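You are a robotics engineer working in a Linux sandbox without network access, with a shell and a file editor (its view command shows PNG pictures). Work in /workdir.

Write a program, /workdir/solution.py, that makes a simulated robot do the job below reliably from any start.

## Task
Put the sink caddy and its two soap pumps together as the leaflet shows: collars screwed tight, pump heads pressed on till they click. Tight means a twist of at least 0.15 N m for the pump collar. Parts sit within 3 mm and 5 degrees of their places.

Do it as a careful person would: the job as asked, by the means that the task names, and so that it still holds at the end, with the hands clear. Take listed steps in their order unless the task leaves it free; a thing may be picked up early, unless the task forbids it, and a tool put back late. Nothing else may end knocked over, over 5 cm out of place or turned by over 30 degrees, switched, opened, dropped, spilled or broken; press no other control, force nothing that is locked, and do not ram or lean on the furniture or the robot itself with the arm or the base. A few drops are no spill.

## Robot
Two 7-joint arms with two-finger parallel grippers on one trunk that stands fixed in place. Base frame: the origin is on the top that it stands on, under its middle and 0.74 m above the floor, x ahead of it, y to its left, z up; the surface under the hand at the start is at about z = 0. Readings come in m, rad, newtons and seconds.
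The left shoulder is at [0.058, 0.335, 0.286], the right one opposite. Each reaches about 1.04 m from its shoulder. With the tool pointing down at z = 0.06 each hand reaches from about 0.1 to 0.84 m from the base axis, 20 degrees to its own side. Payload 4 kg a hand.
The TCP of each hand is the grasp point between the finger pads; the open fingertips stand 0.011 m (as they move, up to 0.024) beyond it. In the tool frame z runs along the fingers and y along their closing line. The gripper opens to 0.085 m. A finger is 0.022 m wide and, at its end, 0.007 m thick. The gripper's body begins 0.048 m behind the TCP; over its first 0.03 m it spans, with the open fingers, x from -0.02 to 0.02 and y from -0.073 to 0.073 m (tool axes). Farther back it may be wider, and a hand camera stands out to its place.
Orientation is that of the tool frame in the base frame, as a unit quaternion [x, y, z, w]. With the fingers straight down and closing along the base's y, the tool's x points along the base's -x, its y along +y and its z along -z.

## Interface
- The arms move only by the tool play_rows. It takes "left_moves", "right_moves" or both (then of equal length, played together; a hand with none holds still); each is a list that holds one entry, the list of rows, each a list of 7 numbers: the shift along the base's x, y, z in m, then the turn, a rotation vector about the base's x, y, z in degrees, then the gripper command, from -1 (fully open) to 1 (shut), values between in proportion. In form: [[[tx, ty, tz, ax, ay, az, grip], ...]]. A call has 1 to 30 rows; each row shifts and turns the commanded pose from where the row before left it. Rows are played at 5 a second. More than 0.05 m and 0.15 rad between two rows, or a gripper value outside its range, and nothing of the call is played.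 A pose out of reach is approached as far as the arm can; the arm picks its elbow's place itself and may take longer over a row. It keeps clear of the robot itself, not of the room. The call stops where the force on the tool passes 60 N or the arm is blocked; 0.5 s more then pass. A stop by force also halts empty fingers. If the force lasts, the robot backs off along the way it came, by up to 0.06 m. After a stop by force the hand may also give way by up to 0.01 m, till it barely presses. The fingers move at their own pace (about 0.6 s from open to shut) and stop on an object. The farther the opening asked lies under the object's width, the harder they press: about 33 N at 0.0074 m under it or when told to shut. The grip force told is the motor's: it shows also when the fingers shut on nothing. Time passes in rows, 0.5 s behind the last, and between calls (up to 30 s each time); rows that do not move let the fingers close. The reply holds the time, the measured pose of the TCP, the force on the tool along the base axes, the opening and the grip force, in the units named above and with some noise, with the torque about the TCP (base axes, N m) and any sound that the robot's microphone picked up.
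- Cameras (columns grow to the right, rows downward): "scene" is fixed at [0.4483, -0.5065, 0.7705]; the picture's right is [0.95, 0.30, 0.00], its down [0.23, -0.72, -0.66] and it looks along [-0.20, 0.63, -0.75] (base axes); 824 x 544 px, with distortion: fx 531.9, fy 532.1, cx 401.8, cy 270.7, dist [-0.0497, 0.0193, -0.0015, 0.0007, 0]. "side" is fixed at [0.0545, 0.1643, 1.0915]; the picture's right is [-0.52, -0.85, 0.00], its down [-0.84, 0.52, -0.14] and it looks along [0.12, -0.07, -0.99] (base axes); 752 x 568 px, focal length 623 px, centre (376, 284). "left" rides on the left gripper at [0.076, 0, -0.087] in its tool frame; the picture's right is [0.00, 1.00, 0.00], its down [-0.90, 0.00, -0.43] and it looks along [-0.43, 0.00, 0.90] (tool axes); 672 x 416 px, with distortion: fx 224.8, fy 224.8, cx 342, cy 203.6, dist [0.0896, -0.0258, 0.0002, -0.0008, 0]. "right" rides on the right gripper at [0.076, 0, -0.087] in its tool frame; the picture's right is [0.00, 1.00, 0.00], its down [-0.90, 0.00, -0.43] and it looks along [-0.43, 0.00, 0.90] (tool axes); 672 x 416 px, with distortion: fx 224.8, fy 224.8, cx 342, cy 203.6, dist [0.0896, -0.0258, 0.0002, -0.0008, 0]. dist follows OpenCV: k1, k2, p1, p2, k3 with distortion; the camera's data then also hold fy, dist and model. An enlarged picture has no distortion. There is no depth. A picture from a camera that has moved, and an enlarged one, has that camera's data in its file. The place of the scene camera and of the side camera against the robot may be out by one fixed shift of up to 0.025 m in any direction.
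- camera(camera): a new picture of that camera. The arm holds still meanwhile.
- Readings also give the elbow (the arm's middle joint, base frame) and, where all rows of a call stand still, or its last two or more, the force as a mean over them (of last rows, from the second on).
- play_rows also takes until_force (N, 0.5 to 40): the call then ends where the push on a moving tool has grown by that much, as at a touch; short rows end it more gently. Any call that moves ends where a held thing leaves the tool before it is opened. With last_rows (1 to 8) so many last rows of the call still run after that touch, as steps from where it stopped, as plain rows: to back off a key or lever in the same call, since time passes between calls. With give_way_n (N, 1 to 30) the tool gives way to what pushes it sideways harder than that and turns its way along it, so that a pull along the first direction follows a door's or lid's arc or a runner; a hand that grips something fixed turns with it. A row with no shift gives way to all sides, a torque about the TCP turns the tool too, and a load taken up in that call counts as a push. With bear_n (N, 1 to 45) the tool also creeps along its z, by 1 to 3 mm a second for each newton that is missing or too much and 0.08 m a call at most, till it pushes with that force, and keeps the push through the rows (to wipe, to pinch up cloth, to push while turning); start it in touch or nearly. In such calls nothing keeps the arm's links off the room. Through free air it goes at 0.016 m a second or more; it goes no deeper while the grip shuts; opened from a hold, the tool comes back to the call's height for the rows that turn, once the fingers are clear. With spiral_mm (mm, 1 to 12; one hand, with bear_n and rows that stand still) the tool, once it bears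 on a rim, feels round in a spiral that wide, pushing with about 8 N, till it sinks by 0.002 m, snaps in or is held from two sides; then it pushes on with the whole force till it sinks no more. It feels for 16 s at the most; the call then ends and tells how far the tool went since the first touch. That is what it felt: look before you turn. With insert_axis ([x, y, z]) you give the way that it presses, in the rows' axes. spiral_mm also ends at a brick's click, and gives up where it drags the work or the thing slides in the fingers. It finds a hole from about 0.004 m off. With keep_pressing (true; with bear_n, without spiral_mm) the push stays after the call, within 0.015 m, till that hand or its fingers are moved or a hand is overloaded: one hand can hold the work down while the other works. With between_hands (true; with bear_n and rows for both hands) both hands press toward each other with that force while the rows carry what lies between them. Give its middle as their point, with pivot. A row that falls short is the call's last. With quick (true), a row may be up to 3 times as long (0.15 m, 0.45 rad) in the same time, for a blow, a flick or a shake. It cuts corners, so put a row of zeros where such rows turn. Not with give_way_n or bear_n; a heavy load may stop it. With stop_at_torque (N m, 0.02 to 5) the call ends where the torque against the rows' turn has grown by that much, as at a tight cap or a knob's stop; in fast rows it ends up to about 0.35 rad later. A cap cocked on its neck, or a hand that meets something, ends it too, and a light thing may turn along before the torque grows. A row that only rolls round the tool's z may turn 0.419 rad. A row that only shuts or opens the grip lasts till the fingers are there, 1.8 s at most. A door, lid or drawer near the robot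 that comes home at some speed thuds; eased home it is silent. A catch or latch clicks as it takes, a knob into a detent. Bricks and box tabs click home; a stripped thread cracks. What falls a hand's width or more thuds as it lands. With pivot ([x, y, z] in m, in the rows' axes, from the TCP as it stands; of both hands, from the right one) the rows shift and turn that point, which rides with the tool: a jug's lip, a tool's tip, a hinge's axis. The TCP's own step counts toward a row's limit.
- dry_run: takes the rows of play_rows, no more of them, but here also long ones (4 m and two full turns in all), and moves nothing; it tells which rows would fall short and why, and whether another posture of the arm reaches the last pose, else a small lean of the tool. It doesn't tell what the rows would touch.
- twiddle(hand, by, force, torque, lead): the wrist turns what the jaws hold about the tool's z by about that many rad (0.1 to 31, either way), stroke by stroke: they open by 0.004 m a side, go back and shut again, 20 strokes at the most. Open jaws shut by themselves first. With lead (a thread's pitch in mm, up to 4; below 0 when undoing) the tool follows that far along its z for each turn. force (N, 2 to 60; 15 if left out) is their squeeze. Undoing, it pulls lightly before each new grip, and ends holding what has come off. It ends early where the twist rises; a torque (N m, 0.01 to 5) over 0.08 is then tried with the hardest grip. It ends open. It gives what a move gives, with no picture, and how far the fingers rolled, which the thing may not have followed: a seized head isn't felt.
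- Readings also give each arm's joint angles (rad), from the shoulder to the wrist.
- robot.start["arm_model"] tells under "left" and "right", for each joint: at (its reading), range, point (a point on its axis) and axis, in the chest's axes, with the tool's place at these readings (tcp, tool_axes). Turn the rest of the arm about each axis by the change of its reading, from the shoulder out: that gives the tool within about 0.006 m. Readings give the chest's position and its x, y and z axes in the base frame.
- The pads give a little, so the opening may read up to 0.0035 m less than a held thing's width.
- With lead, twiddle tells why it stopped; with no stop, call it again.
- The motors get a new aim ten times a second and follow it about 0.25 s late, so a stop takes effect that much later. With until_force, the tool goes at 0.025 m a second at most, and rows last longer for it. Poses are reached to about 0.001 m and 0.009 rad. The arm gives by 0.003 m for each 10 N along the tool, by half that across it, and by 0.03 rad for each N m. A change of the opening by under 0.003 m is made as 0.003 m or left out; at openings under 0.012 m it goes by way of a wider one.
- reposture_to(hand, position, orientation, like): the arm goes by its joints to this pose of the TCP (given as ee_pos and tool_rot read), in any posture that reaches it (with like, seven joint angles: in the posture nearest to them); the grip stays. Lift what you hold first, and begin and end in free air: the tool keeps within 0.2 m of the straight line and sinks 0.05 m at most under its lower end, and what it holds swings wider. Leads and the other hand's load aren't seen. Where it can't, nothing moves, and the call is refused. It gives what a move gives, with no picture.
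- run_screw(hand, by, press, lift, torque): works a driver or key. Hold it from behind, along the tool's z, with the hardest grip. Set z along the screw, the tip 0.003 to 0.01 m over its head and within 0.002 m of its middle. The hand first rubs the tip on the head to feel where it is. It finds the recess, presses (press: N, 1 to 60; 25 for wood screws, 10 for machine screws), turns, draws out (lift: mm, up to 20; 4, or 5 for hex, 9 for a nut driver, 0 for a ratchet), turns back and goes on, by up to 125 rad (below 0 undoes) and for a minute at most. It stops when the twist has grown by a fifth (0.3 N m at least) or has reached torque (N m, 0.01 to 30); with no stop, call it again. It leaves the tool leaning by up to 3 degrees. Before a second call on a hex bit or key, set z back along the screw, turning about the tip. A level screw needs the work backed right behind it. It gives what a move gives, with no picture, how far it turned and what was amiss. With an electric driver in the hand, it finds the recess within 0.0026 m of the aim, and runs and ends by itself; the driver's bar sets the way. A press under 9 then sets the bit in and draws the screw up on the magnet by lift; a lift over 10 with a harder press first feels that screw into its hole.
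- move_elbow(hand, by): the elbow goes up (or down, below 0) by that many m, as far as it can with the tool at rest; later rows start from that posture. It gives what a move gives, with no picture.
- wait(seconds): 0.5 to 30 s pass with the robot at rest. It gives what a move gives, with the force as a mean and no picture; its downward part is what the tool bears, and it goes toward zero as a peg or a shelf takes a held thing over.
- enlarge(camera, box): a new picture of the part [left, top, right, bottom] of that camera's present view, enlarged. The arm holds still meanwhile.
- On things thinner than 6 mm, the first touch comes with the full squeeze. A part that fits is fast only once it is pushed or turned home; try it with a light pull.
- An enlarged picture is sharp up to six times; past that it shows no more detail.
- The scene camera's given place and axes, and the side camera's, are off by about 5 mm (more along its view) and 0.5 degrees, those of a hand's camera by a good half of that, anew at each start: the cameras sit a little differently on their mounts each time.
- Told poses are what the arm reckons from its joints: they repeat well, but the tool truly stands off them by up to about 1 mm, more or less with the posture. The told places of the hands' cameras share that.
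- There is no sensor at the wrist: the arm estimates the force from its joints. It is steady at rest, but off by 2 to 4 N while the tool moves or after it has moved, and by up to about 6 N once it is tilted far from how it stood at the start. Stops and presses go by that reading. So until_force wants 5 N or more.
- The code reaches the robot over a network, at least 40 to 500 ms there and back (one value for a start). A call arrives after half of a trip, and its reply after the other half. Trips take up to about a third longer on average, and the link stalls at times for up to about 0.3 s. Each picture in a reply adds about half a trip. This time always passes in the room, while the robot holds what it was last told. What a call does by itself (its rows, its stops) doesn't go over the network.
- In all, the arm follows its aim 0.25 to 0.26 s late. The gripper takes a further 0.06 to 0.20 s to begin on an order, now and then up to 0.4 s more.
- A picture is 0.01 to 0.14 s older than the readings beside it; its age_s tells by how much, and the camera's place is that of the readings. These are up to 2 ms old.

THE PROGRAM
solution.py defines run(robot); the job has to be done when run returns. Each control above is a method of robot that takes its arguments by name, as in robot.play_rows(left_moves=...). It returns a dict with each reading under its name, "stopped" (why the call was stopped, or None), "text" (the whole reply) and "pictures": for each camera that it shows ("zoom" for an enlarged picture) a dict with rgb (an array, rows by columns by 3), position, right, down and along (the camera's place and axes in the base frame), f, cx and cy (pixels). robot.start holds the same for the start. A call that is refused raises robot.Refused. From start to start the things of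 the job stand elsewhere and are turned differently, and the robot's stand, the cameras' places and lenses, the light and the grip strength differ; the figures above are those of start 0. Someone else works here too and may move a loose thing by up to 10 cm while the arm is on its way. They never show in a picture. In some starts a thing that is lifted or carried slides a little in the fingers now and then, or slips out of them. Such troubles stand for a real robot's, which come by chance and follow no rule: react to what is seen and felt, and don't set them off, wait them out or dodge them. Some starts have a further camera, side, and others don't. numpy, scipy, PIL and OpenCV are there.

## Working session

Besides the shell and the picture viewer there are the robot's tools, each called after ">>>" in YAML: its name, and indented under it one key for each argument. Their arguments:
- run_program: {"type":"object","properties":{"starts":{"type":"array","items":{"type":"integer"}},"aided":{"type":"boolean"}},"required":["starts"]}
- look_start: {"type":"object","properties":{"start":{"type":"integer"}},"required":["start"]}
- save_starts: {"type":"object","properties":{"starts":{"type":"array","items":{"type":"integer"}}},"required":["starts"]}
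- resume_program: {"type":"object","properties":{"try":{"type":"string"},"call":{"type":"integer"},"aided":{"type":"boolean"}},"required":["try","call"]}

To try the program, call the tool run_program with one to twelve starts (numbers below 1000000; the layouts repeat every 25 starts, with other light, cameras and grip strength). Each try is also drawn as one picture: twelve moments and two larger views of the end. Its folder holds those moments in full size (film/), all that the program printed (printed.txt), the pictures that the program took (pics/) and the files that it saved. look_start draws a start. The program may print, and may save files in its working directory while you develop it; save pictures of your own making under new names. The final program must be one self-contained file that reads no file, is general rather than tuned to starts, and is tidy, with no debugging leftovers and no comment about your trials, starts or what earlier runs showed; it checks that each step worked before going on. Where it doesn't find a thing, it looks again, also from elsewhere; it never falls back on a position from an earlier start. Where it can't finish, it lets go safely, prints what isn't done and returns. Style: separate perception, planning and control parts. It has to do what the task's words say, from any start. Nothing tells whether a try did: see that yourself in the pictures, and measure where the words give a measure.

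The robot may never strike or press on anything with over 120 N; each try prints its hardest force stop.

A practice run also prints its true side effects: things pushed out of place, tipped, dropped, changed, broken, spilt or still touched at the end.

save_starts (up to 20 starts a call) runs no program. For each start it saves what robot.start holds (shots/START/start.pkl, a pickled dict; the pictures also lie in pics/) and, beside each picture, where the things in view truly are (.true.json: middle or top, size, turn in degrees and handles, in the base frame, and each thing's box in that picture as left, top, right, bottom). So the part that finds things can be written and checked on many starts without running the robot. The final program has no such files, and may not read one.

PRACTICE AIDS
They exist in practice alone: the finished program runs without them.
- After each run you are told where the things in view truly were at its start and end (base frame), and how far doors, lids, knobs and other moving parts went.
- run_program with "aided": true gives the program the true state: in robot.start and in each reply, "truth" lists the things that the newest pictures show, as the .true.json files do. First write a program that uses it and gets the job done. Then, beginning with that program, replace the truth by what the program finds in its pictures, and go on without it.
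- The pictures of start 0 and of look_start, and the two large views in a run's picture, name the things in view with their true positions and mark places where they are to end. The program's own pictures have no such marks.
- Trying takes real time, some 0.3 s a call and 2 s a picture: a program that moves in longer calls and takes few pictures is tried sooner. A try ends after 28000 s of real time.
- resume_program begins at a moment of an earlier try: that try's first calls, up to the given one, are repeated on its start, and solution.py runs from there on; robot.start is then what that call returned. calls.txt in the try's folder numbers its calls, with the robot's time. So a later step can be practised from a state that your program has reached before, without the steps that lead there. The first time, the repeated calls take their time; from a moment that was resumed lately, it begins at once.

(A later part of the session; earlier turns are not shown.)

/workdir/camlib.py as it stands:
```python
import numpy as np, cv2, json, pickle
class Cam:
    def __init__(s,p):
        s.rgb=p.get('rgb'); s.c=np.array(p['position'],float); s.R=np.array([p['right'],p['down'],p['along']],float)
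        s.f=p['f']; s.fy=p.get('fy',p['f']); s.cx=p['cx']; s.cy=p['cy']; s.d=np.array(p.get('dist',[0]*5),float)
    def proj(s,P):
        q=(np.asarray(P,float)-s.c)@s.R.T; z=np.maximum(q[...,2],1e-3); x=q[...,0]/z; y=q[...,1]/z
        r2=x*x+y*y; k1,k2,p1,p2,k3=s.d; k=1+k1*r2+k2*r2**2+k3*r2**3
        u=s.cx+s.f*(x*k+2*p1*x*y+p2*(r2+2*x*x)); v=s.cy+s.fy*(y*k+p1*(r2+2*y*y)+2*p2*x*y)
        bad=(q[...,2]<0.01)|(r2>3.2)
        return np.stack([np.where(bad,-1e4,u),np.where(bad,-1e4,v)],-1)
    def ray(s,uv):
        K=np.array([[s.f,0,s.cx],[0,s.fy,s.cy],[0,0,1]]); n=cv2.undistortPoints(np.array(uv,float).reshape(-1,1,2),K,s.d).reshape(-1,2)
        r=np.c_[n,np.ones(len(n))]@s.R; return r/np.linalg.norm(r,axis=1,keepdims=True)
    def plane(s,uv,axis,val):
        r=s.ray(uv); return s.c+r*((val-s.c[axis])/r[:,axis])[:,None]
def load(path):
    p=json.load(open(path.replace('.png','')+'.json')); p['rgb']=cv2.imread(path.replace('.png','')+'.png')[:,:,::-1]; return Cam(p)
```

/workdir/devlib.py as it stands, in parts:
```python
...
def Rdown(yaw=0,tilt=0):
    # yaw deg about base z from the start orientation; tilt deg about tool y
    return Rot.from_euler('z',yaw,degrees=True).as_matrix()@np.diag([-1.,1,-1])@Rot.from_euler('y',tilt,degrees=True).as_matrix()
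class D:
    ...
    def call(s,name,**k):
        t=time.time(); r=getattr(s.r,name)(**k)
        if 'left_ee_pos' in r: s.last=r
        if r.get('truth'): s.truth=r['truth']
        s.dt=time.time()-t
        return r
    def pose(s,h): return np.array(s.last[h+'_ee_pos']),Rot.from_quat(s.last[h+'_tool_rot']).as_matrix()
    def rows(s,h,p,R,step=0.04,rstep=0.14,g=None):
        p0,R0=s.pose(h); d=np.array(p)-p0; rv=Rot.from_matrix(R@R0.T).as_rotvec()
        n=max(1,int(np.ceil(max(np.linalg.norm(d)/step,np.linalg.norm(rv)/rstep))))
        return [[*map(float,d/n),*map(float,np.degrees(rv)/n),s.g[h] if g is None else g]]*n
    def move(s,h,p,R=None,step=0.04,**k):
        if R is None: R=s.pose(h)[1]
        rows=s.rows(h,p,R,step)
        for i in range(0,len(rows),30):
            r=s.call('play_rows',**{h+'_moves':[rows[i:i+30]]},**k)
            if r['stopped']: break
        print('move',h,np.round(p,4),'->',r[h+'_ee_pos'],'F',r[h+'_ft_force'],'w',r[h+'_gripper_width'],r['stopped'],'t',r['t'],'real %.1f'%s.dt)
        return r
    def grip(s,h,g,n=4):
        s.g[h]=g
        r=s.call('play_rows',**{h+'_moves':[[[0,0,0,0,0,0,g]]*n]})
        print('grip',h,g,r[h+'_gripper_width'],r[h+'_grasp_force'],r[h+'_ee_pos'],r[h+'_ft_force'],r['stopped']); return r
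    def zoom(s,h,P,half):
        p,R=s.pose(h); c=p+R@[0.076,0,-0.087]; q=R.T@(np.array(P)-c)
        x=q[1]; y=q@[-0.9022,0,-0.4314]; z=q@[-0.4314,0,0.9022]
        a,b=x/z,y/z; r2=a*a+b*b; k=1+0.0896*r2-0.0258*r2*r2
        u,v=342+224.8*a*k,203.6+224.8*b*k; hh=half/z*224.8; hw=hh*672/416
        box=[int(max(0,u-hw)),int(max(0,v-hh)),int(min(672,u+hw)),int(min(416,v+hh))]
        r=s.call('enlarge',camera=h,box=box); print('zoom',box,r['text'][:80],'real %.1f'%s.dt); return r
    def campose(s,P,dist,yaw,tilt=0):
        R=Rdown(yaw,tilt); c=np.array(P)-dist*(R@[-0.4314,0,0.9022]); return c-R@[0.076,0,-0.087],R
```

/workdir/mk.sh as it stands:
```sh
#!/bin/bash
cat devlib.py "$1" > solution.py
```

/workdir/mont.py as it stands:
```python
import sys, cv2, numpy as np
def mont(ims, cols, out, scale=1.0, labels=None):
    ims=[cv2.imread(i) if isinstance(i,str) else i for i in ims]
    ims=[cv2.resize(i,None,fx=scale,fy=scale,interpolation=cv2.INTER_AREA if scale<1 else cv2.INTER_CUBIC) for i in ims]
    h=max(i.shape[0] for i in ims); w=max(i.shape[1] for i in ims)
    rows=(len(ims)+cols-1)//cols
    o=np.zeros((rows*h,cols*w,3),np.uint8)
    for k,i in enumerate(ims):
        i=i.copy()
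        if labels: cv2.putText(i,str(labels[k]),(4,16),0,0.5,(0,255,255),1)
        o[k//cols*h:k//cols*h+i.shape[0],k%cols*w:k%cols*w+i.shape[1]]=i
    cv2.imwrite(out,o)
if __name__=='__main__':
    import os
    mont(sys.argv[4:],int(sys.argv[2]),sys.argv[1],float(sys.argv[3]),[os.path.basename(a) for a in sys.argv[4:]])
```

View /workdir/tmp/a.png

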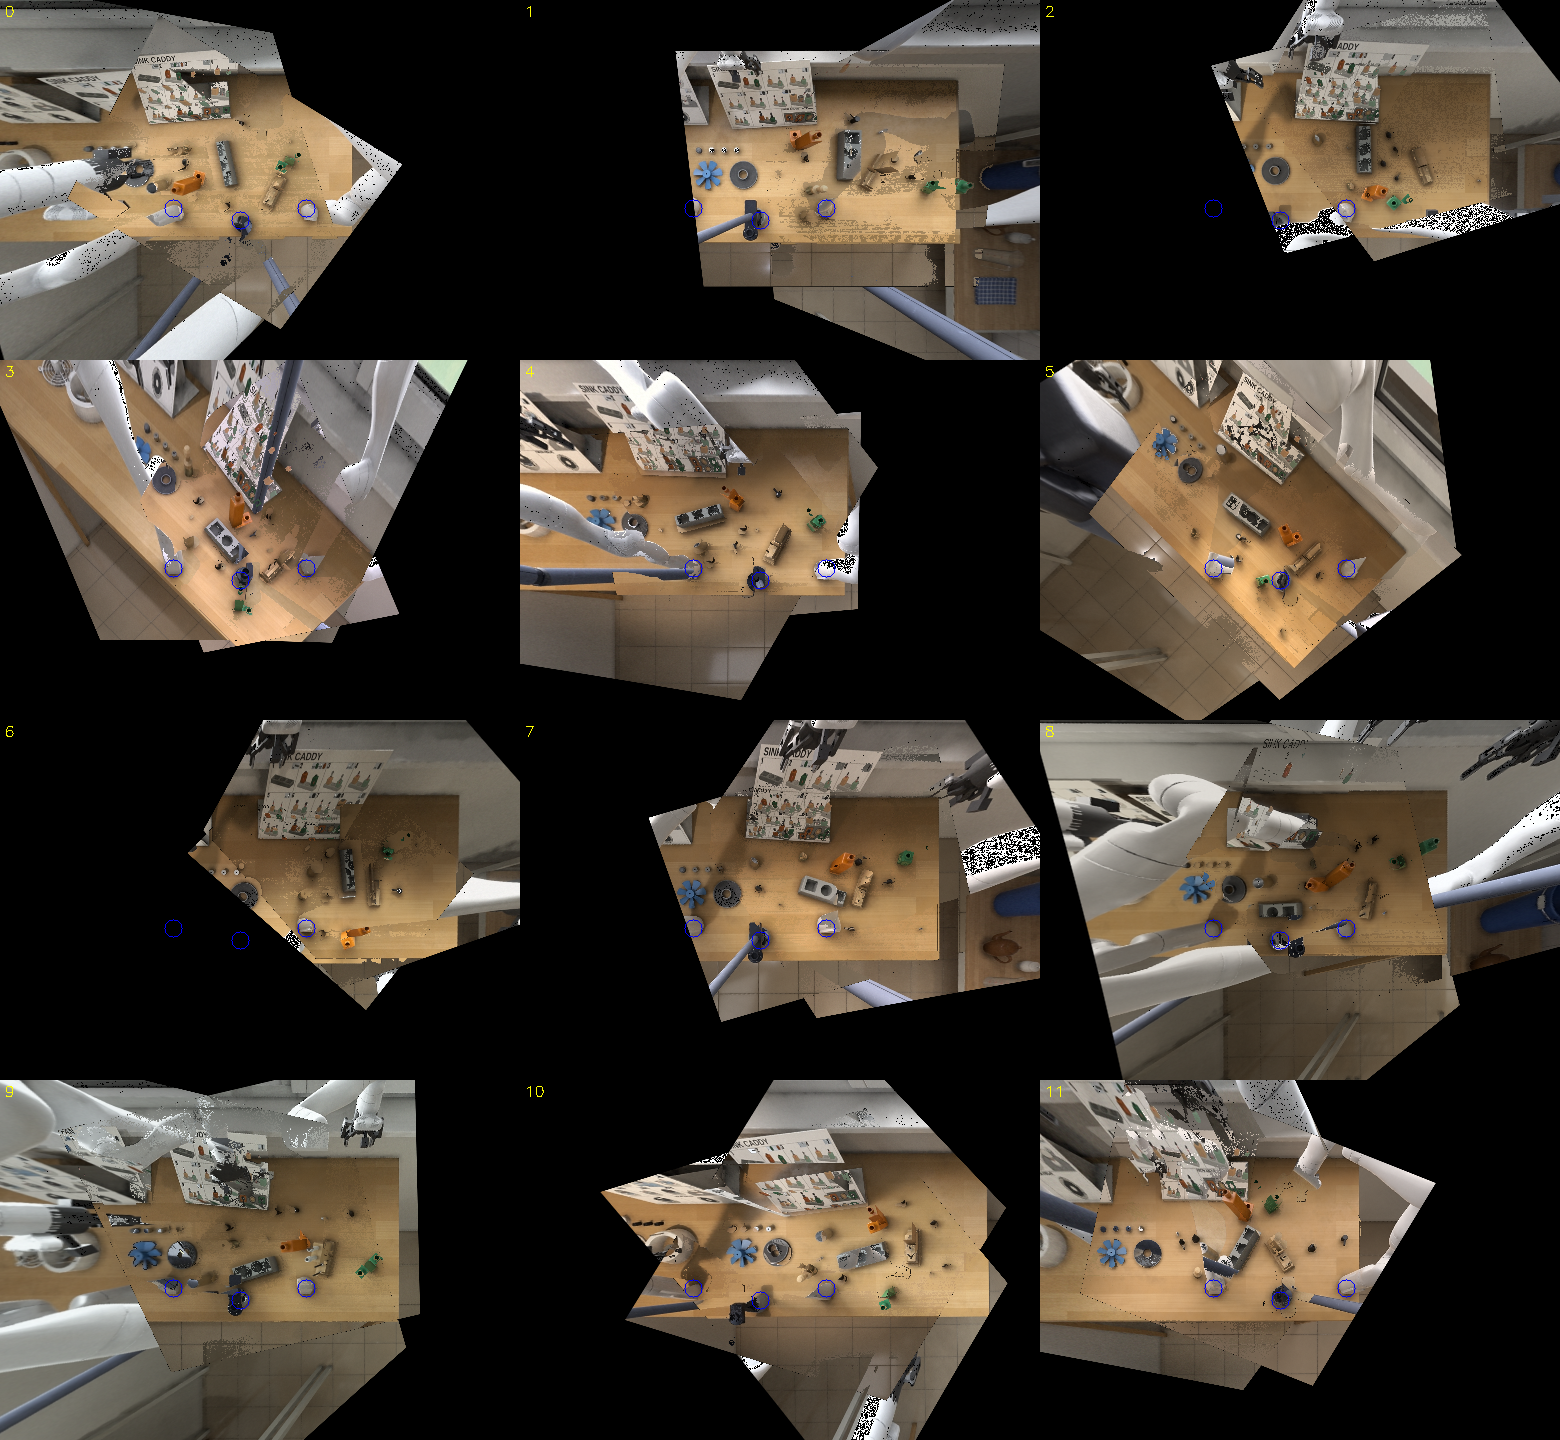

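```bash
cd /workdir; python3 - <<'EOF'
from camlib import *
from mont import mont
np.set_printoptions(precision=3,suppress=True)
C=lambda i,k:Cam(pickle.load(open(f'shots/{i}/start.pkl','rb'))['pictures'][k])
obs=[(C(3,'scene'),[(486,335),(550,0)]),(C(1,'scene'),[(513,525),(800,12)]),(C(4,'scene'),[(350,385),(168,120)]),(C(5,'scene'),[(392,340),(265,235)]),(C(0,'scene'),[(212,240),(130,90)]),(C(0,'side'),[(497,352),(745,487)])]
N=[];D=[]
for c,uv in obs:
    r=c.ray(uv); n=np.cross(r[0],r[1]); n/=np.linalg.norm(n); N.append(n); D.append(n@c.c)
N=np.array(N);D=np.array(D)
for z in (0.1,0.3,0.6,0.9):
    xy,res,*_=np.linalg.lstsq(N[:,:2],D-N[:,2]*z,rcond=None); print(z,xy,N[:,:2]@xy-D+N[:,2]*z)
EOF
cat > e3.py <<'EOF'
def run(robot):
    d=D(robot)
    def lg(r,h): print('   q',r[h+'_joint angles'],r[h+'_elbow'], r['text'].split('chest axes')[-1][60:400].replace('\n',' | '))
    # view the mast from the left hand
    p,R=d.campose([0,0,0.15],0.45,-150,-55); lg(d.move('left',[0.42,0.3,0.3],Rdown(-100)),'left'); lg(d.move('left',p,R),'left'); d.call('camera',camera='left'); d.zoom('left',[0,0,0.08],0.1)
    p,R=d.campose([0,0,0.15],0.45,180,-55); lg(d.move('right',[0.35,-0.3,0.3],Rdown(-90)),'right');lg(d.move('left',p,R),'left'); d.call('camera',camera='left'); d.zoom('left',[0,0,0.08],0.1)
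    lg(d.move('left',[0.42,0.3,0.3],Rdown(-150)),'left')
    lg(d.move('right',[0.2,-0.6,0.3],Rdown(-180)),'right');lg(d.move('right',[-0.15,-0.6,0.3],Rdown(110)),'right');lg(d.move('right',[-0.3,-0.35,0.3],Rdown(90)),'right')
    lg(d.move('right',[-0.25,-0.2,0.25],Rdown(70,-50)),'right'); d.call('camera',camera='right'); d.zoom('right',[0,0,0.08],0.1)
    lg(d.move('right',[-0.25,-0.2,0.25],Rdown(70,-100)),'right'); d.call('camera',camera='right')
    lg(d.move('right',[-0.25,-0.2,0.25],Rdown(70)),'right')
    p0=np.array(d.last['right_ee_pos'])
    for P in ([-0.14,0.02,0.1],[-0.26,0,0.025],[-0.08,0,0.025],[-0.14,-0.06,0.025],[-0.1,-0.1,0.025]):
        a=np.array([P[0],P[1]-0.15,P[2]]); r=d.call('dry_run',right_moves=[[[*map(float,a-p0),0,0,0,-1],[0,0.05,0,0,0,0,-1],[0,0.05,0,0,0,0,-1],[0,0.05,0,0,0,0,-1]]]); print(P,r['text'])
EOF
./mk.sh e3.py
```

```text
0.1 [-0.001 -0.012] [ 0.008 -0.011 -0.018 -0.006  0.021 -0.004]
0.3 [-0.05  -0.009] [ 0.006 -0.004 -0.012  0.     0.013 -0.002]
0.6 [-0.122 -0.006] [ 0.002  0.007 -0.004  0.01   0.     0.   ]
0.9 [-0.195 -0.002] [-0.001  0.017  0.005  0.02  -0.012  0.003]
```

>>> run_program:
  starts: [25]

```text
start 25: the program ran to its end; ended at 41 s after 23 calls; force stops 0; side effects: none; picture: runs/005_start25/film.png
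truly, at the start (base frame, m): sink caddy middle [0.3, 0.078, 0.018], turned -168.0 degrees; amber soap bottle middle [0.216, 0.221, 0.052], turned -105.0 degrees; pump barrel middle [0.224, -0.187, 0.072], turned 153.0 degrees; pump spring middle [0.14, 0.229, 0.013], turned -145.0 degrees; pump plunger middle [0.144, -0.147, 0.041], turned 153.0 degrees; green soap bottle middle [0.311, -0.231, 0.052], turned -24.0 degrees; pump barrel middle [0.185, -0.168, 0.072], turned 153.0 degrees; pump spring middle [0.415, -0.238, 0.013], turned 7.0 degrees; pump plunger middle [0.108, -0.129, 0.041], turned 153.0 degrees; brush cup middle [0.206, 0.382, 0.024], turned 62.0 degrees; pot brush middle [0.374, 0.276, 0.041], turned 76.0 degrees; pump collar middle [0.296, 0.287, 0.015], turned 55.0 degrees; pump head middle [0.368, 0.349, 0.012], turned -153.0 degrees; pump collar middle [0.098, 0.074, 0.015], turned -171.0 degrees; pump head middle [0.492, -0.011, 0.012], turned -60.0 degrees; thumb nut middle [0.385, 0.546, 0.008], turned 180.0 degrees
truly, at the end (base frame, m): sink caddy middle [0.3, 0.078, 0.018], turned -168.0 degrees; amber soap bottle middle [0.216, 0.221, 0.052], turned -105.0 degrees; pump barrel middle [0.224, -0.187, 0.072], turned 153.0 degrees; pump spring middle [0.14, 0.229, 0.013], turned -145.0 degrees; pump plunger middle [0.144, -0.147, 0.041], turned 153.0 degrees; green soap bottle middle [0.311, -0.231, 0.052], turned -24.0 degrees; pump barrel middle [0.185, -0.168, 0.072], turned 153.0 degrees; pump spring middle [0.415, -0.238, 0.013], turned 7.0 degrees; pump plunger middle [0.108, -0.129, 0.041], turned 153.0 degrees; brush cup middle [0.206, 0.382, 0.024], turned 62.0 degrees; pot brush middle [0.374, 0.276, 0.041], turned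 76.0 degrees; pump collar middle [0.296, 0.287, 0.015], turned 55.0 degrees; pump head middle [0.368, 0.349, 0.012], turned -153.0 degrees; pump collar middle [0.098, 0.074, 0.015], turned -171.0 degrees; pump head middle [0.492, -0.011, 0.012], turned -60.0 degrees; leaflet middle [0.601, 0.266, 0.133], turned -86.0 degrees
.1, 0.3, -1.2] w 0.0851 None t 12.8 real 1.2
   q [0.489, 0.92, -0.176, 1.086, -0.403, 1.934, -0.641] [0.3569, 0.1781, 0.5418] 
zoom [264, 122, 421, 219] 4.33 times; it has an f, cx and cy of its own real 1.3
move left [0.42 0.3  0.3 ] -> [0.421, 0.2998, 0.2999] F [0.2, 0.1, -0.8] w 0.0851 None t 17.5 real 2.0
   q [0.175, 0.14, 0.113, 1.731, -0.021, 1.264, -0.574] [0.119, 0.3249, 0.702] 
move right [ 0.2 -0.6  0.3] -> [0.2, -0.5994, 0.3001] F [0.4, 0.6, 0.1] w 0.0851 None t 21.6 real 2.3
   q [-0.082, -0.024, 1.016, 1.897, 0.016, 1.257, 1.091] [0.055, -0.3382, 0.7069] 
move right [-0.15 -0.6   0.3 ] -> [-0.1502, -0.6009, 0.3001] F [1.5, -0.1, -0.3] w 0.0851 None t 24.4 real 2.5
   q [-0.265, -0.302, 1.709, 1.803, 0.311, 1.307, 0.672] [-0.058, -0.3109, 0.689] 
move right [-0.3  -0.35  0.3 ] -> [-0.2997, -0.3513, 0.2999] F [0.8, -0.6, 0.6] w 0.0851 None t 27.7 real 1.9
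   q [-1.035, -0.482, 1.602, 1.754, 0.489, 1.398, 0.983] [-0.0471, -0.1729, 0.662] 
move right [-0.25 -0.2   0.25] -> [-0.2498, -0.1988, 0.2502] F [-0.7, 0.5, 1.6] w 0.0851 None t 30.8 real 2.6
   q [-0.464, -0.593, 2.203, 1.937, 0.946, 1.728, 0.351] [-0.154, -0.2409, 0.6381] 
zoom [162, 114, 336, 222] 3.89 times; it has an f, cx and cy of its own real 1.1
move right [-0.25 -0.2   0.25] -> [-0.2501, -0.2, 0.2503] F [-2.0, 2.0, 5.0] w 0.0851 None t 34.4 real 1.6
   q [0.147, -1.058, 2.909, 1.854, 1.014, 2.049, 0.098] [-0.299, -0.4011, 0.494] 
move right [-0.25 -0.2   0.25] -> [-0.2502, -0.2007, 0.251] F [0.0, 0.8, -0.2] w 0.0851 None t 38.7 real 2.3
   q [-1.117, -0.157, 2.391, 1.929, 0.119, 1.101, 1.543] [0.0182, -0.282, 0.7021] 
[-0.14, 0.02, 0.1] right hand would fall short: row 3, 4 (row 3: the arm would meet the robot's body; short by 0.012 m and 0.0 rad; no clear posture reaches the last pose from here; it does with the tool turned by [-0.087, -0.244, 0.0] rad about the base axes)
[-0.26, 0, 0.025] every row is in reach
[-0.08, 0, 0.025] right hand would fall short: row 1, 3, 4 (row 1: joint 3, 4 at its end (1 is at the shoulder); short by 0.022 m and 0.0 rad; no clear posture reaches the last pose from here)
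[-0.14, -0.06, 0.025] right hand would fall short: row 1 (row 1: joint 3, 4 at its end (1 is at the shoulder); short by 0.007 m and 0.0 rad; another posture of the arm reaches the last pose)
[-0.1, -0.1, 0.025] right hand would fall short: row 1, 2, 3 (row 1: joint 3, 4 at its end (1 is at the shoulder); short by 0.07 m and 0.0 rad; another posture of the arm reaches the last pose)
```

```bash
cd /workdir; R=$(ls -d runs/* | tail -1); cat $R/printed.txt | cut -c1-400; cd $R/pics; python3 /workdir/mont.py /workdir/tmp/a.png 2 1 $(ls 0*.png | tail -n +5 | head -8)
```

```text
move left [0.42 0.3  0.3 ] -> [0.4197, 0.2988, 0.3009] F [0.0, 0.5, -0.3] w 0.0851 None t 3.4 real 2.2
   q [0.26, 0.14, 0.201, 1.73, -0.024, 1.274, -1.45] [0.12, 0.3201, 0.702] 
move left [0.285  0.1645 0.2362] -> [0.2848, 0.1658, 0.2356] F [0.1, 0.2, -0.8] w 0.0851 None t 6.3 real 1.8
   q [0.061, 0.581, -0.028, 1.799, -0.48, 1.625, -0.414] [0.291, 0.3209, 0.6379] 
zoom [263, 119, 421, 217] 4.29 times; it has an f, cx and cy of its own real 1.7
move right [ 0.35 -0.3   0.3 ] -> [0.3496, -0.3013, 0.2996] F [-0.9, 0.3, 0.8] w 0.0851 None t 10.9 real 2.0
   q [0.45, -0.031, 0.347, 1.915, 0.01, 1.255, 1.463] [0.053, -0.34, 0.7061] 
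move left [ 0.3291 -0.      0.2362] -> [0.3279, -0.0008, 0.2352] F [0.1, 0.3, -1.2] w 0.0851 None t 12.8 real 1.2
   q [0.489, 0.92, -0.176, 1.086, -0.403, 1.934, -0.641] [0.3569, 0.1781, 0.5418] 
zoom [264, 122, 421, 219] 4.33 times; it has an f, cx and cy of its own real 1.3
move left [0.42 0.3  0.3 ] -> [0.421, 0.2998, 0.2999] F [0.2, 0.1, -0.8] w 0.0851 None t 17.5 real 2.0
   q [0.175, 0.14, 0.113, 1.731, -0.021, 1.264, -0.574] [0.119, 0.3249, 0.702] 
move right [ 0.2 -0.6  0.3] -> [0.2, -0.5994, 0.3001] F [0.4, 0.6, 0.1] w 0.0851 None t 21.6 real 2.3
   q [-0.082, -0.024, 1.016, 1.897, 0.016, 1.257, 1.091] [0.055, -0.3382, 0.7069] 
move right [-0.15 -0.6   0.3 ] -> [-0.1502, -0.6009, 0.3001] F [1.5, -0.1, -0.3] w 0.0851 None t 24.4 real 2.5
   q [-0.265, -0.302, 1.709, 1.803, 0.311, 1.307, 0.672] [-0.058, -0.3109, 0.689] 
move right [-0.3  -0.35  0.3 ] -> [-0.2997, -0.3513, 0.2999] F [0.8, -0.6, 0.6] w 0.0851 None t 27.7 real 1.9
   q [-1.035, -0.482, 1.602, 1.754, 0.489, 1.398, 0.983] [-0.0471, -0.1729, 0.662] 
move right [-0.25 -0.2   0.25] -> [-0.2498, -0.1988, 0.2502] F [-0.7, 0.5, 1.6] w 0.0851 None t 30.8 real 2.6
   q [-0.464, -0.593, 2.203, 1.937, 0.946, 1.728, 0.351] [-0.154, -0.2409, 0.6381] 
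zoom [162, 114, 336, 222] 3.89 times; it has an f, cx and cy of its own real 1.1
move right [-0.25 -0.2   0.25] -> [-0.2501, -0.2, 0.2503] F [-2.0, 2.0, 5.0] w 0.0851 None t 34.4 real 1.6
   q [0.147, -1.058, 2.909, 1.854, 1.014, 2.049, 0.098] [-0.299, -0.4011, 0.494] 
move right [-0.25 -0.2   0.25] -> [-0.2502, -0.2007, 0.251] F [0.0, 0.8, -0.2] w 0.0851 None t 38.7 real 2.3
   q [-1.117, -0.157, 2.391, 1.929, 0.119, 1.101, 1.543] [0.0182, -0.282, 0.7021] 
[-0.14, 0.02, 0.1] right hand would fall short: row 3, 4 (row 3: the arm would meet the robot's body; short by 0.012 m and 0.0 rad; no clear posture reaches the last pose from here; it does with the tool turned by [-0.087, -0.244, 0.0] rad about the base axes)
[-0.26, 0, 0.025] every row is in reach
[-0.08, 0, 0.025] right hand would fall short: row 1, 3, 4 (row 1: joint 3, 4 at its end (1 is at the shoulder); short by 0.022 m and 0.0 rad; no clear posture reaches the last pose from here)
[-0.14, -0.06, 0.025] right hand would fall short: row 1 (row 1: joint 3, 4 at its end (1 is at the shoulder); short by 0.007 m and 0.0 rad; another posture of the arm reaches the last pose)
[-0.1, -0.1, 0.025] right hand would fall short: row 1, 2, 3 (row 1: joint 3, 4 at its end (1 is at the shoulder); short by 0.07 m and 0.0 rad; another posture of the arm reaches the last pose)
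```

View /workdir/tmp/a.png

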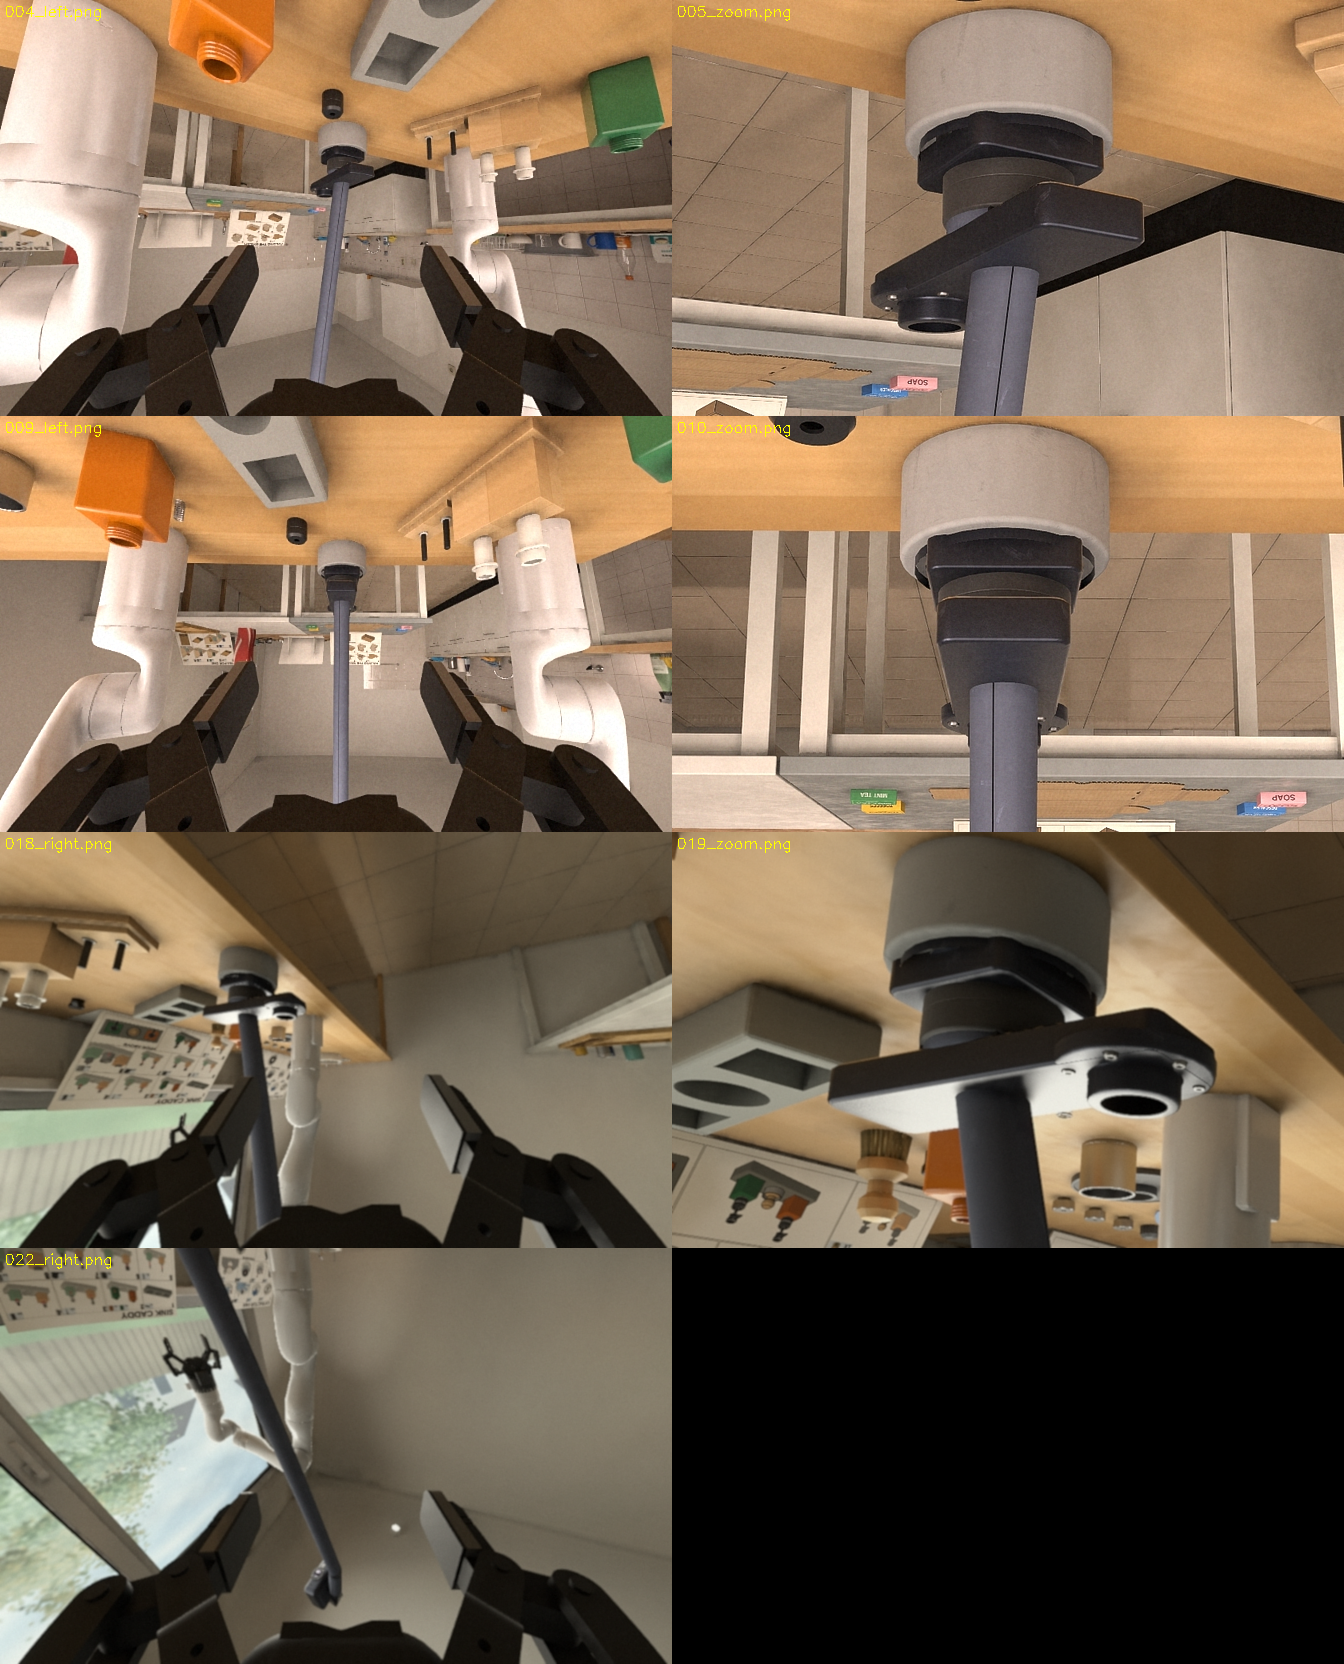

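```bash
cd /workdir; mkdir -p src
cat > src/10_geometry.py <<'EOF'
# ======================================================================================
# Geometry
# ======================================================================================

UP = np.array([0.0, 0.0, 1.0])
FINGERS_DOWN = np.diag([-1.0, 1.0, -1.0])


def turn(axis, angle):
    """Rotation matrices about one axis by one angle or by an array of angles."""
    return Rotation.from_rotvec(np.multiply.outer(angle, np.asarray(axis, float))).as_matrix()


def heading(angle):
    return np.array([math.cos(angle), math.sin(angle), 0.0])


def wrap(angle, period=2 * math.pi):
    return (angle + period / 2) % period - period / 2


def unit(v):
    return v / np.maximum(np.linalg.norm(v, axis=-1, keepdims=True), 1e-12)


class Pose:
    """A rigid transform: rotation matrix R and position p."""

    def __init__(self, p=(0.0, 0.0, 0.0), R=None):
        self.p = np.array(p, float)
        self.R = np.eye(3) if R is None else np.array(R, float)

    def __matmul__(self, other):
        return Pose(self.p + self.R @ other.p, self.R @ other.R)

    def inverse(self):
        return Pose(-self.R.T @ self.p, self.R.T)

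    def apply(self, points):
        return np.asarray(points, float) @ self.R.T + self.p

    def shifted(self, shift):
        return Pose(self.p + shift, self.R)

    def raised(self, height):
        return self.shifted(UP * height)

    def step_to(self, other):
        """The shift and the rotation vector that lead to the other pose."""
        return other.p - self.p, Rotation.from_matrix(other.R @ self.R.T).as_rotvec()

    def toward(self, other, share):
        shift, spin = self.step_to(other)
        return Pose(self.p + share * shift, Rotation.from_rotvec(share * spin).as_matrix() @ self.R)

    @property
    def yaw(self):
        return math.atan2(self.R[1, 0] - self.R[0, 1], self.R[0, 0] + self.R[1, 1])

    @property
    def lean(self):
        return math.acos(np.clip(self.R[2, 2], -1, 1))


def upright(p, yaw=0.0):
    return Pose(p, turn(UP, yaw))


def tool_axes(camera_side, pitch=0.0):
    """Fingers down with the camera toward `camera_side`; a pitch over 0 leans the wrist that way."""
    return turn(UP, camera_side + math.pi) @ FINGERS_DOWN @ turn([0, 1, 0], -pitch)


# ======================================================================================
# Arm kinematics
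# ======================================================================================

class Kinematics:
    """One arm, built from the robot's own description; works on batches of poses."""

    def __init__(self, start, side):
        model = start["arm_model"][side]
        chest = Pose(start["chest position"], np.array(start["chest axes"]).T)
        self.at = np.array(model["at"])
        self.limits = np.array(model["range"])
        self.points = chest.apply(model["point"])
        self.axes = unit(np.array(model["axis"]) @ chest.R.T)
        self.tcp = Pose(start[side + "_ee_pos"], Rotation.from_quat(start[side + "_tool_rot"]).as_matrix())
        self.shoulder = np.array([*self.points[0, :2], self.points[1, 2]])
        self.upper = np.linalg.norm(self.points[3] - self.points[1])
        self.fore = np.linalg.norm(self.points[5] - self.points[3])
        self.hand = np.linalg.norm(self.tcp.p - self.points[5])
        self.rest = self.forward(np.array([[0, 0.5, 0, 1.3, 0, math.pi - 1.8, 0]]))

    def forward(self, q):
        """Tool positions, tool axes, joint points and joint axes for rows of joint angles."""
        R, p = np.tile(np.eye(3), (len(q), 1, 1)), np.zeros((len(q), 3))
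        points, axes = [], []
        for j in range(7):
            points.append(p + R @ self.points[j])
            axes.append(R @ self.axes[j])
            R = R @ turn(self.axes[j], q[:, j] - self.at[j])
            p = points[-1] - R @ self.points[j]
        return p + R @ self.tcp.p, R @ self.tcp.R, np.stack(points, 1), np.stack(axes, 1)

    def _guess(self, p, R):
        """Joint angles of an arm without offsets whose elbow stands straight up."""
        _, rest_R, rest_points, rest_axes = (x[0] for x in self.rest)
        reach = p - R[:, :, 2] * self.hand - self.shoulder
        span = np.clip(np.linalg.norm(reach, axis=1), self.upper - self.fore + 0.02, self.upper + self.fore - 0.004)
        q = np.zeros((len(p), 7))
        ahead = rest_points[5] - self.shoulder
        azimuth = np.arctan2(reach[:, 1], reach[:, 0]) - math.atan2(ahead[1], ahead[0])
        q[:, 0] = wrap(azimuth * rest_axes[0, 2])
        q[:, 3] = np.arccos((span ** 2 - self.upper ** 2 - self.fore ** 2) / (2 * self.upper * self.fore))
        q[:, 1] = (np.arctan2(np.hypot(reach[:, 0], reach[:, 1]), reach[:, 2])
                   - np.arctan2(self.fore * np.sin(q[:, 3]), self.upper + self.fore * np.cos(q[:, 3])))
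        _, straight, _, axes = self.forward(q)
        frame = np.stack([np.cross(axes[:, 5], axes[:, 4]), axes[:, 5], axes[:, 4]], 2)
        M = frame.transpose(0, 2, 1) @ R @ straight.transpose(0, 2, 1) @ frame
        q[:, 4] = np.arctan2(M[:, 1, 2], M[:, 0, 2])
        q[:, 5] = np.arccos(np.clip(M[:, 2, 2], -1, 1))
        q[:, 6] = np.arctan2(M[:, 2, 1], -M[:, 2, 0]) * np.sign(np.sum(axes[:, 4] * axes[:, 6], 1))
        return q

    def inverse(self, p, R):
        """Elbow-up joint angles for tool poses, and their room to the joint limits (under 0: no reach)."""
        q = self._guess(p, R)
        free = [0, 1, 3, 4, 5, 6]
        for _ in range(5):
            at, axes_now, points, axes = self.forward(q)
            error = np.c_[p - at, Rotation.from_matrix(R @ axes_now.transpose(0, 2, 1)).as_rotvec()]
            J = np.concatenate([np.cross(axes, at[:, None] - points), axes], 2)[:, free]
            step = np.linalg.solve(J @ J.transpose(0, 2, 1) + 1e-5 * np.eye(6), J @ error[..., None])
            q[:, free] += np.clip(step[..., 0], -0.3, 0.3)
        q = wrap(q)
        room = np.minimum(q - self.limits[:, 0], self.limits[:, 1] - q)
        room[:, 3] = np.minimum(room[:, 3], q[:, 3] - STRAIGHTEST_ELBOW)
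        return q, np.where(np.linalg.norm(error, axis=1) < 0.002, room.min(1), -1.0)

    def solve(self, pose):
        q, room = self.inverse(pose.p[None], pose.R[None])
        return q[0], room[0]
EOF
cat > src/00_head.py <<'EOF'
import math

import cv2
import numpy as np
from scipy import ndimage, optimize
from scipy.spatial.transform import Rotation

STRAIGHTEST_ELBOW = 0.3

EOF
cat src/00_head.py src/10_geometry.py > kin.py
python3 - <<'EOF'
from kin import *
import pickle,time
np.set_printoptions(precision=3,suppress=True)
d=pickle.load(open('shots/0/start.pkl','rb'))
for s in ('left','right'):
    k=Kinematics(d,s); print(k.shoulder,k.upper,k.fore,k.hand,k.solve(k.tcp),k.at)
k=Kinematics(d,'right')
print(k.forward(np.array([[-0.464, -0.593, 2.203, 1.937, 0.946, 1.728, 0.351],[0.45, -0.031, 0.347, 1.915, 0.01, 1.255, 1.463]]))[0])
for z in (0.025,0.06,0.1,0.15,0.2,0.3,0.4):
  for pitch in (-0.8,-0.4,0,0.4,0.8):
    r=np.arange(0.0,1.05,0.01); p=k.shoulder+np.c_[r,0*r,0*r+z-k.shoulder[2]]
    q,room=k.inverse(p,np.tile(tool_axes(0.3,pitch),(len(r),1,1))); ok=r[room>0.04]; print(f'z{z} p{pitch}:',(ok.min().round(2),ok.max().round(2)) if len(ok) else None,end='  ')
  print()
EOF
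```

```text
[0.06  0.33  0.286] 0.42077081883123785 0.31445723984569734 0.30940009506741917 (array([-0.638,  0.259,  0.   ,  1.405, -0.   ,  1.477, -2.503]), np.float64(0.5511028674523315)) [-0.363  0.262  0.373  1.415 -0.095  1.482 -2.408]
[ 0.06  -0.33   0.286] 0.42078663697454655 0.31440805557421714 0.3094006834839071 (array([ 0.823,  0.378,  0.   ,  1.353, -0.   ,  1.408,  2.318]), np.float64(0.6337442125642445)) [ 0.856  0.377  0.05   1.355 -0.019  1.408  2.335]
[[-0.25  -0.199  0.25 ]
 [ 0.35  -0.301  0.299]]
z0.025 p-0.8: (np.float64(0.46), np.float64(0.93))  z0.025 p-0.4: (np.float64(0.4), np.float64(0.83))  z0.025 p0: (np.float64(0.26), np.float64(0.72))  z0.025 p0.4: (np.float64(0.14), np.float64(0.6))  z0.025 p0.8: (np.float64(0.04), np.float64(0.49))  
z0.06 p-0.8: (np.float64(0.56), np.float64(0.93))  z0.06 p-0.4: (np.float64(0.37), np.float64(0.83))  z0.06 p0: (np.float64(0.25), np.float64(0.72))  z0.06 p0.4: (np.float64(0.14), np.float64(0.6))  z0.06 p0.8: (np.float64(0.04), np.float64(0.48))  
z0.1 p-0.8: (np.float64(0.51), np.float64(0.93))  z0.1 p-0.4: (np.float64(0.35), np.float64(0.83))  z0.1 p0: (np.float64(0.23), np.float64(0.71))  z0.1 p0.4: (np.float64(0.12), np.float64(0.6))  z0.1 p0.8: (np.float64(0.04), np.float64(0.47))  
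z0.15 p-0.8: (np.float64(0.45), np.float64(0.92))  z0.15 p-0.4: (np.float64(0.33), np.float64(0.82))  z0.15 p0: (np.float64(0.19), np.float64(0.7))  z0.15 p0.4: (np.float64(0.09), np.float64(0.59))  z0.15 p0.8: (np.float64(0.03), np.float64(0.45))  
z0.2 p-0.8: (np.float64(0.43), np.float64(0.92))  z0.2 p-0.4: (np.float64(0.28), np.float64(0.81))  z0.2 p0: (np.float64(0.13), np.float64(0.68))  z0.2 p0.4: (np.float64(0.05), np.float64(0.57))  z0.2 p0.8: (np.float64(0.0), np.float64(0.42))  
z0.3 p-0.8: (np.float64(0.08), np.float64(0.89))  z0.3 p-0.4: (np.float64(0.04), np.float64(0.77))  z0.3 p0: (np.float64(0.0), np.float64(0.64))  z0.3 p0.4: (np.float64(0.0), np.float64(0.5))  z0.3 p0.8: (np.float64(0.0), np.float64(0.32))  
z0.4 p-0.8: (np.float64(0.19), np.float64(0.85))  z0.4 p-0.4: (np.float64(0.11), np.float64(0.71))  z0.4 p0: (np.float64(0.0), np.float64(0.58))  z0.4 p0.4: (np.float64(0.04), np.float64(0.36))  z0.4 p0.8: None  
```

```bash
cd /workdir; cat > devlib2.py <<'EOF'
class E(D):
    def __init__(s,robot):
        D.__init__(s,robot); 
        if 'arm_model' not in robot.start: st=pickle.load(open('/workdir/shots/0/start.pkl','rb'))
        else: st=robot.start
        s.k={h:Kinematics(st,h) for h in ('left','right')}
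    def rp(s,h,p,R):
        q,room=s.k[h].solve(Pose(p,R))
        r=s.call('reposture_to',hand=h,position=list(map(float,p)),orientation=list(map(float,Rot.from_matrix(R).as_quat())),like=list(map(float,q)))
        print('rp',h,np.round(p,4),'err',np.round(1000*(r[h+'_ee_pos']-np.array(p)),1),'dq',np.round(r[h+'_joint angles']-q,2),'t',r['t'],'real %.1f'%s.dt,r['stopped']); return r
    def fine(s,h,p,R,n=3):
        e=[]
        for i in range(n):
            r=s.call('play_rows',**{h+'_moves':[s.rows(h,p,R,0.02)]}); a,b=s.pose(h)
            e.append((np.round(1000*(a-p),1).tolist(),round(1000*Rot.from_matrix(b@R.T).magnitude(),1)))
            if np.linalg.norm(a-p)<0.00025: break
        print('fine',e,r[h+'_ft_force'])
    def find(s,name,near):
        s.call('camera',camera='side')
        return min((t for t in s.truth if t['name']==name),key=lambda t:np.hypot(*(np.array(t['centre'][:2])-near[:2])))
    def show(s,r): print('   ',{k:v for k,v in r.items() if k not in('text','truth','pictures') and not k.startswith(('left','chest','right_j','right_el'))})
EOF
cat > mk.sh <<'EOF'
#!/bin/bash
cat src/00_head.py src/10_geometry.py devlib.py devlib2.py "$1" > solution.py
EOF
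cat > e4.py <<'EOF'
def run(robot):
    d=E(robot); rad=np.radians; H='right'
    G=lambda w:1-2*w/0.085
    ax=heading(rad(12)); T=np.array([0.3,0.078,0])+0.077*ax
    p,R=d.campose([T[0],T[1],0.16],0.25,-150,-64.45+10)
    p,R=d.campose([T[0],T[1],0.17],0.25,-100,-64.45+15); d.rp('left',p+[0,0,0.05],R); d.move('left',p,R)
    def pick(P,z,a,w,g=1):
        R=tool_axes(rad(a)); d.grip(H,G(w),1); d.rp(H,[P[0],P[1],0.22],R); d.fine(H,np.array([P[0],P[1],z+0.04]),R); d.fine(H,np.array([P[0],P[1],z]),R); d.grip(H,g,1)
        d.zoom(H,[P[0],P[1],z-0.015],0.025); d.move(H,[P[0],P[1],0.27],step=0.03)
    def put(T,z0,z1,a,half,zc,w):
        R=tool_axes(rad(a)); d.rp(H,[T[0],T[1],0.27],R); d.fine(H,np.array([T[0],T[1],z0]),R)
        d.zoom('left',[T[0],T[1],z0-zc],half); d.zoom(H,[T[0],T[1],z0-0.03],0.035)
        d.show(d.move(H,[T[0],T[1],z1],step=0.005,until_force=6))
        d.zoom('left',[T[0],T[1],0.13],0.04)
        if w: d.grip(H,G(w),2); d.move(H,[T[0],T[1],0.25],step=0.02); d.call('camera',camera='side'); print([t for t in d.truth if np.hypot(*(t['centre'][:2]-T[:2]))<0.02])
    pick([0.311,-0.231],0.08,-24,0.085); put(T,0.125,0.07,-78,0.07,0.04,0.075)
    T=np.array(d.find('green soap bottle',T)['centre'])
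    pick([0.224,-0.188],0.137,-27,0.035); put(T,0.24,0.12,-78,0.07,0.07,0.03)
    T=np.array(d.find('pump barrel',T)['centre'])
    pick([0.415,-0.238],0.038,0,0.035,G(0.008)); put(T,0.17,0.14,-78,0.025,0.03,0.02)
    pick([0.143,-0.147],0.075,63,0.03); put(T,0.195,0.14,-78,0.04,0.045,0.02)
    pick([0.098,0.074],0.030,90,0.05); put(T,0.2,0.11,-78,0.04,0.035,0)
EOF
./mk.sh e4.py
```

```text
(no output)
```

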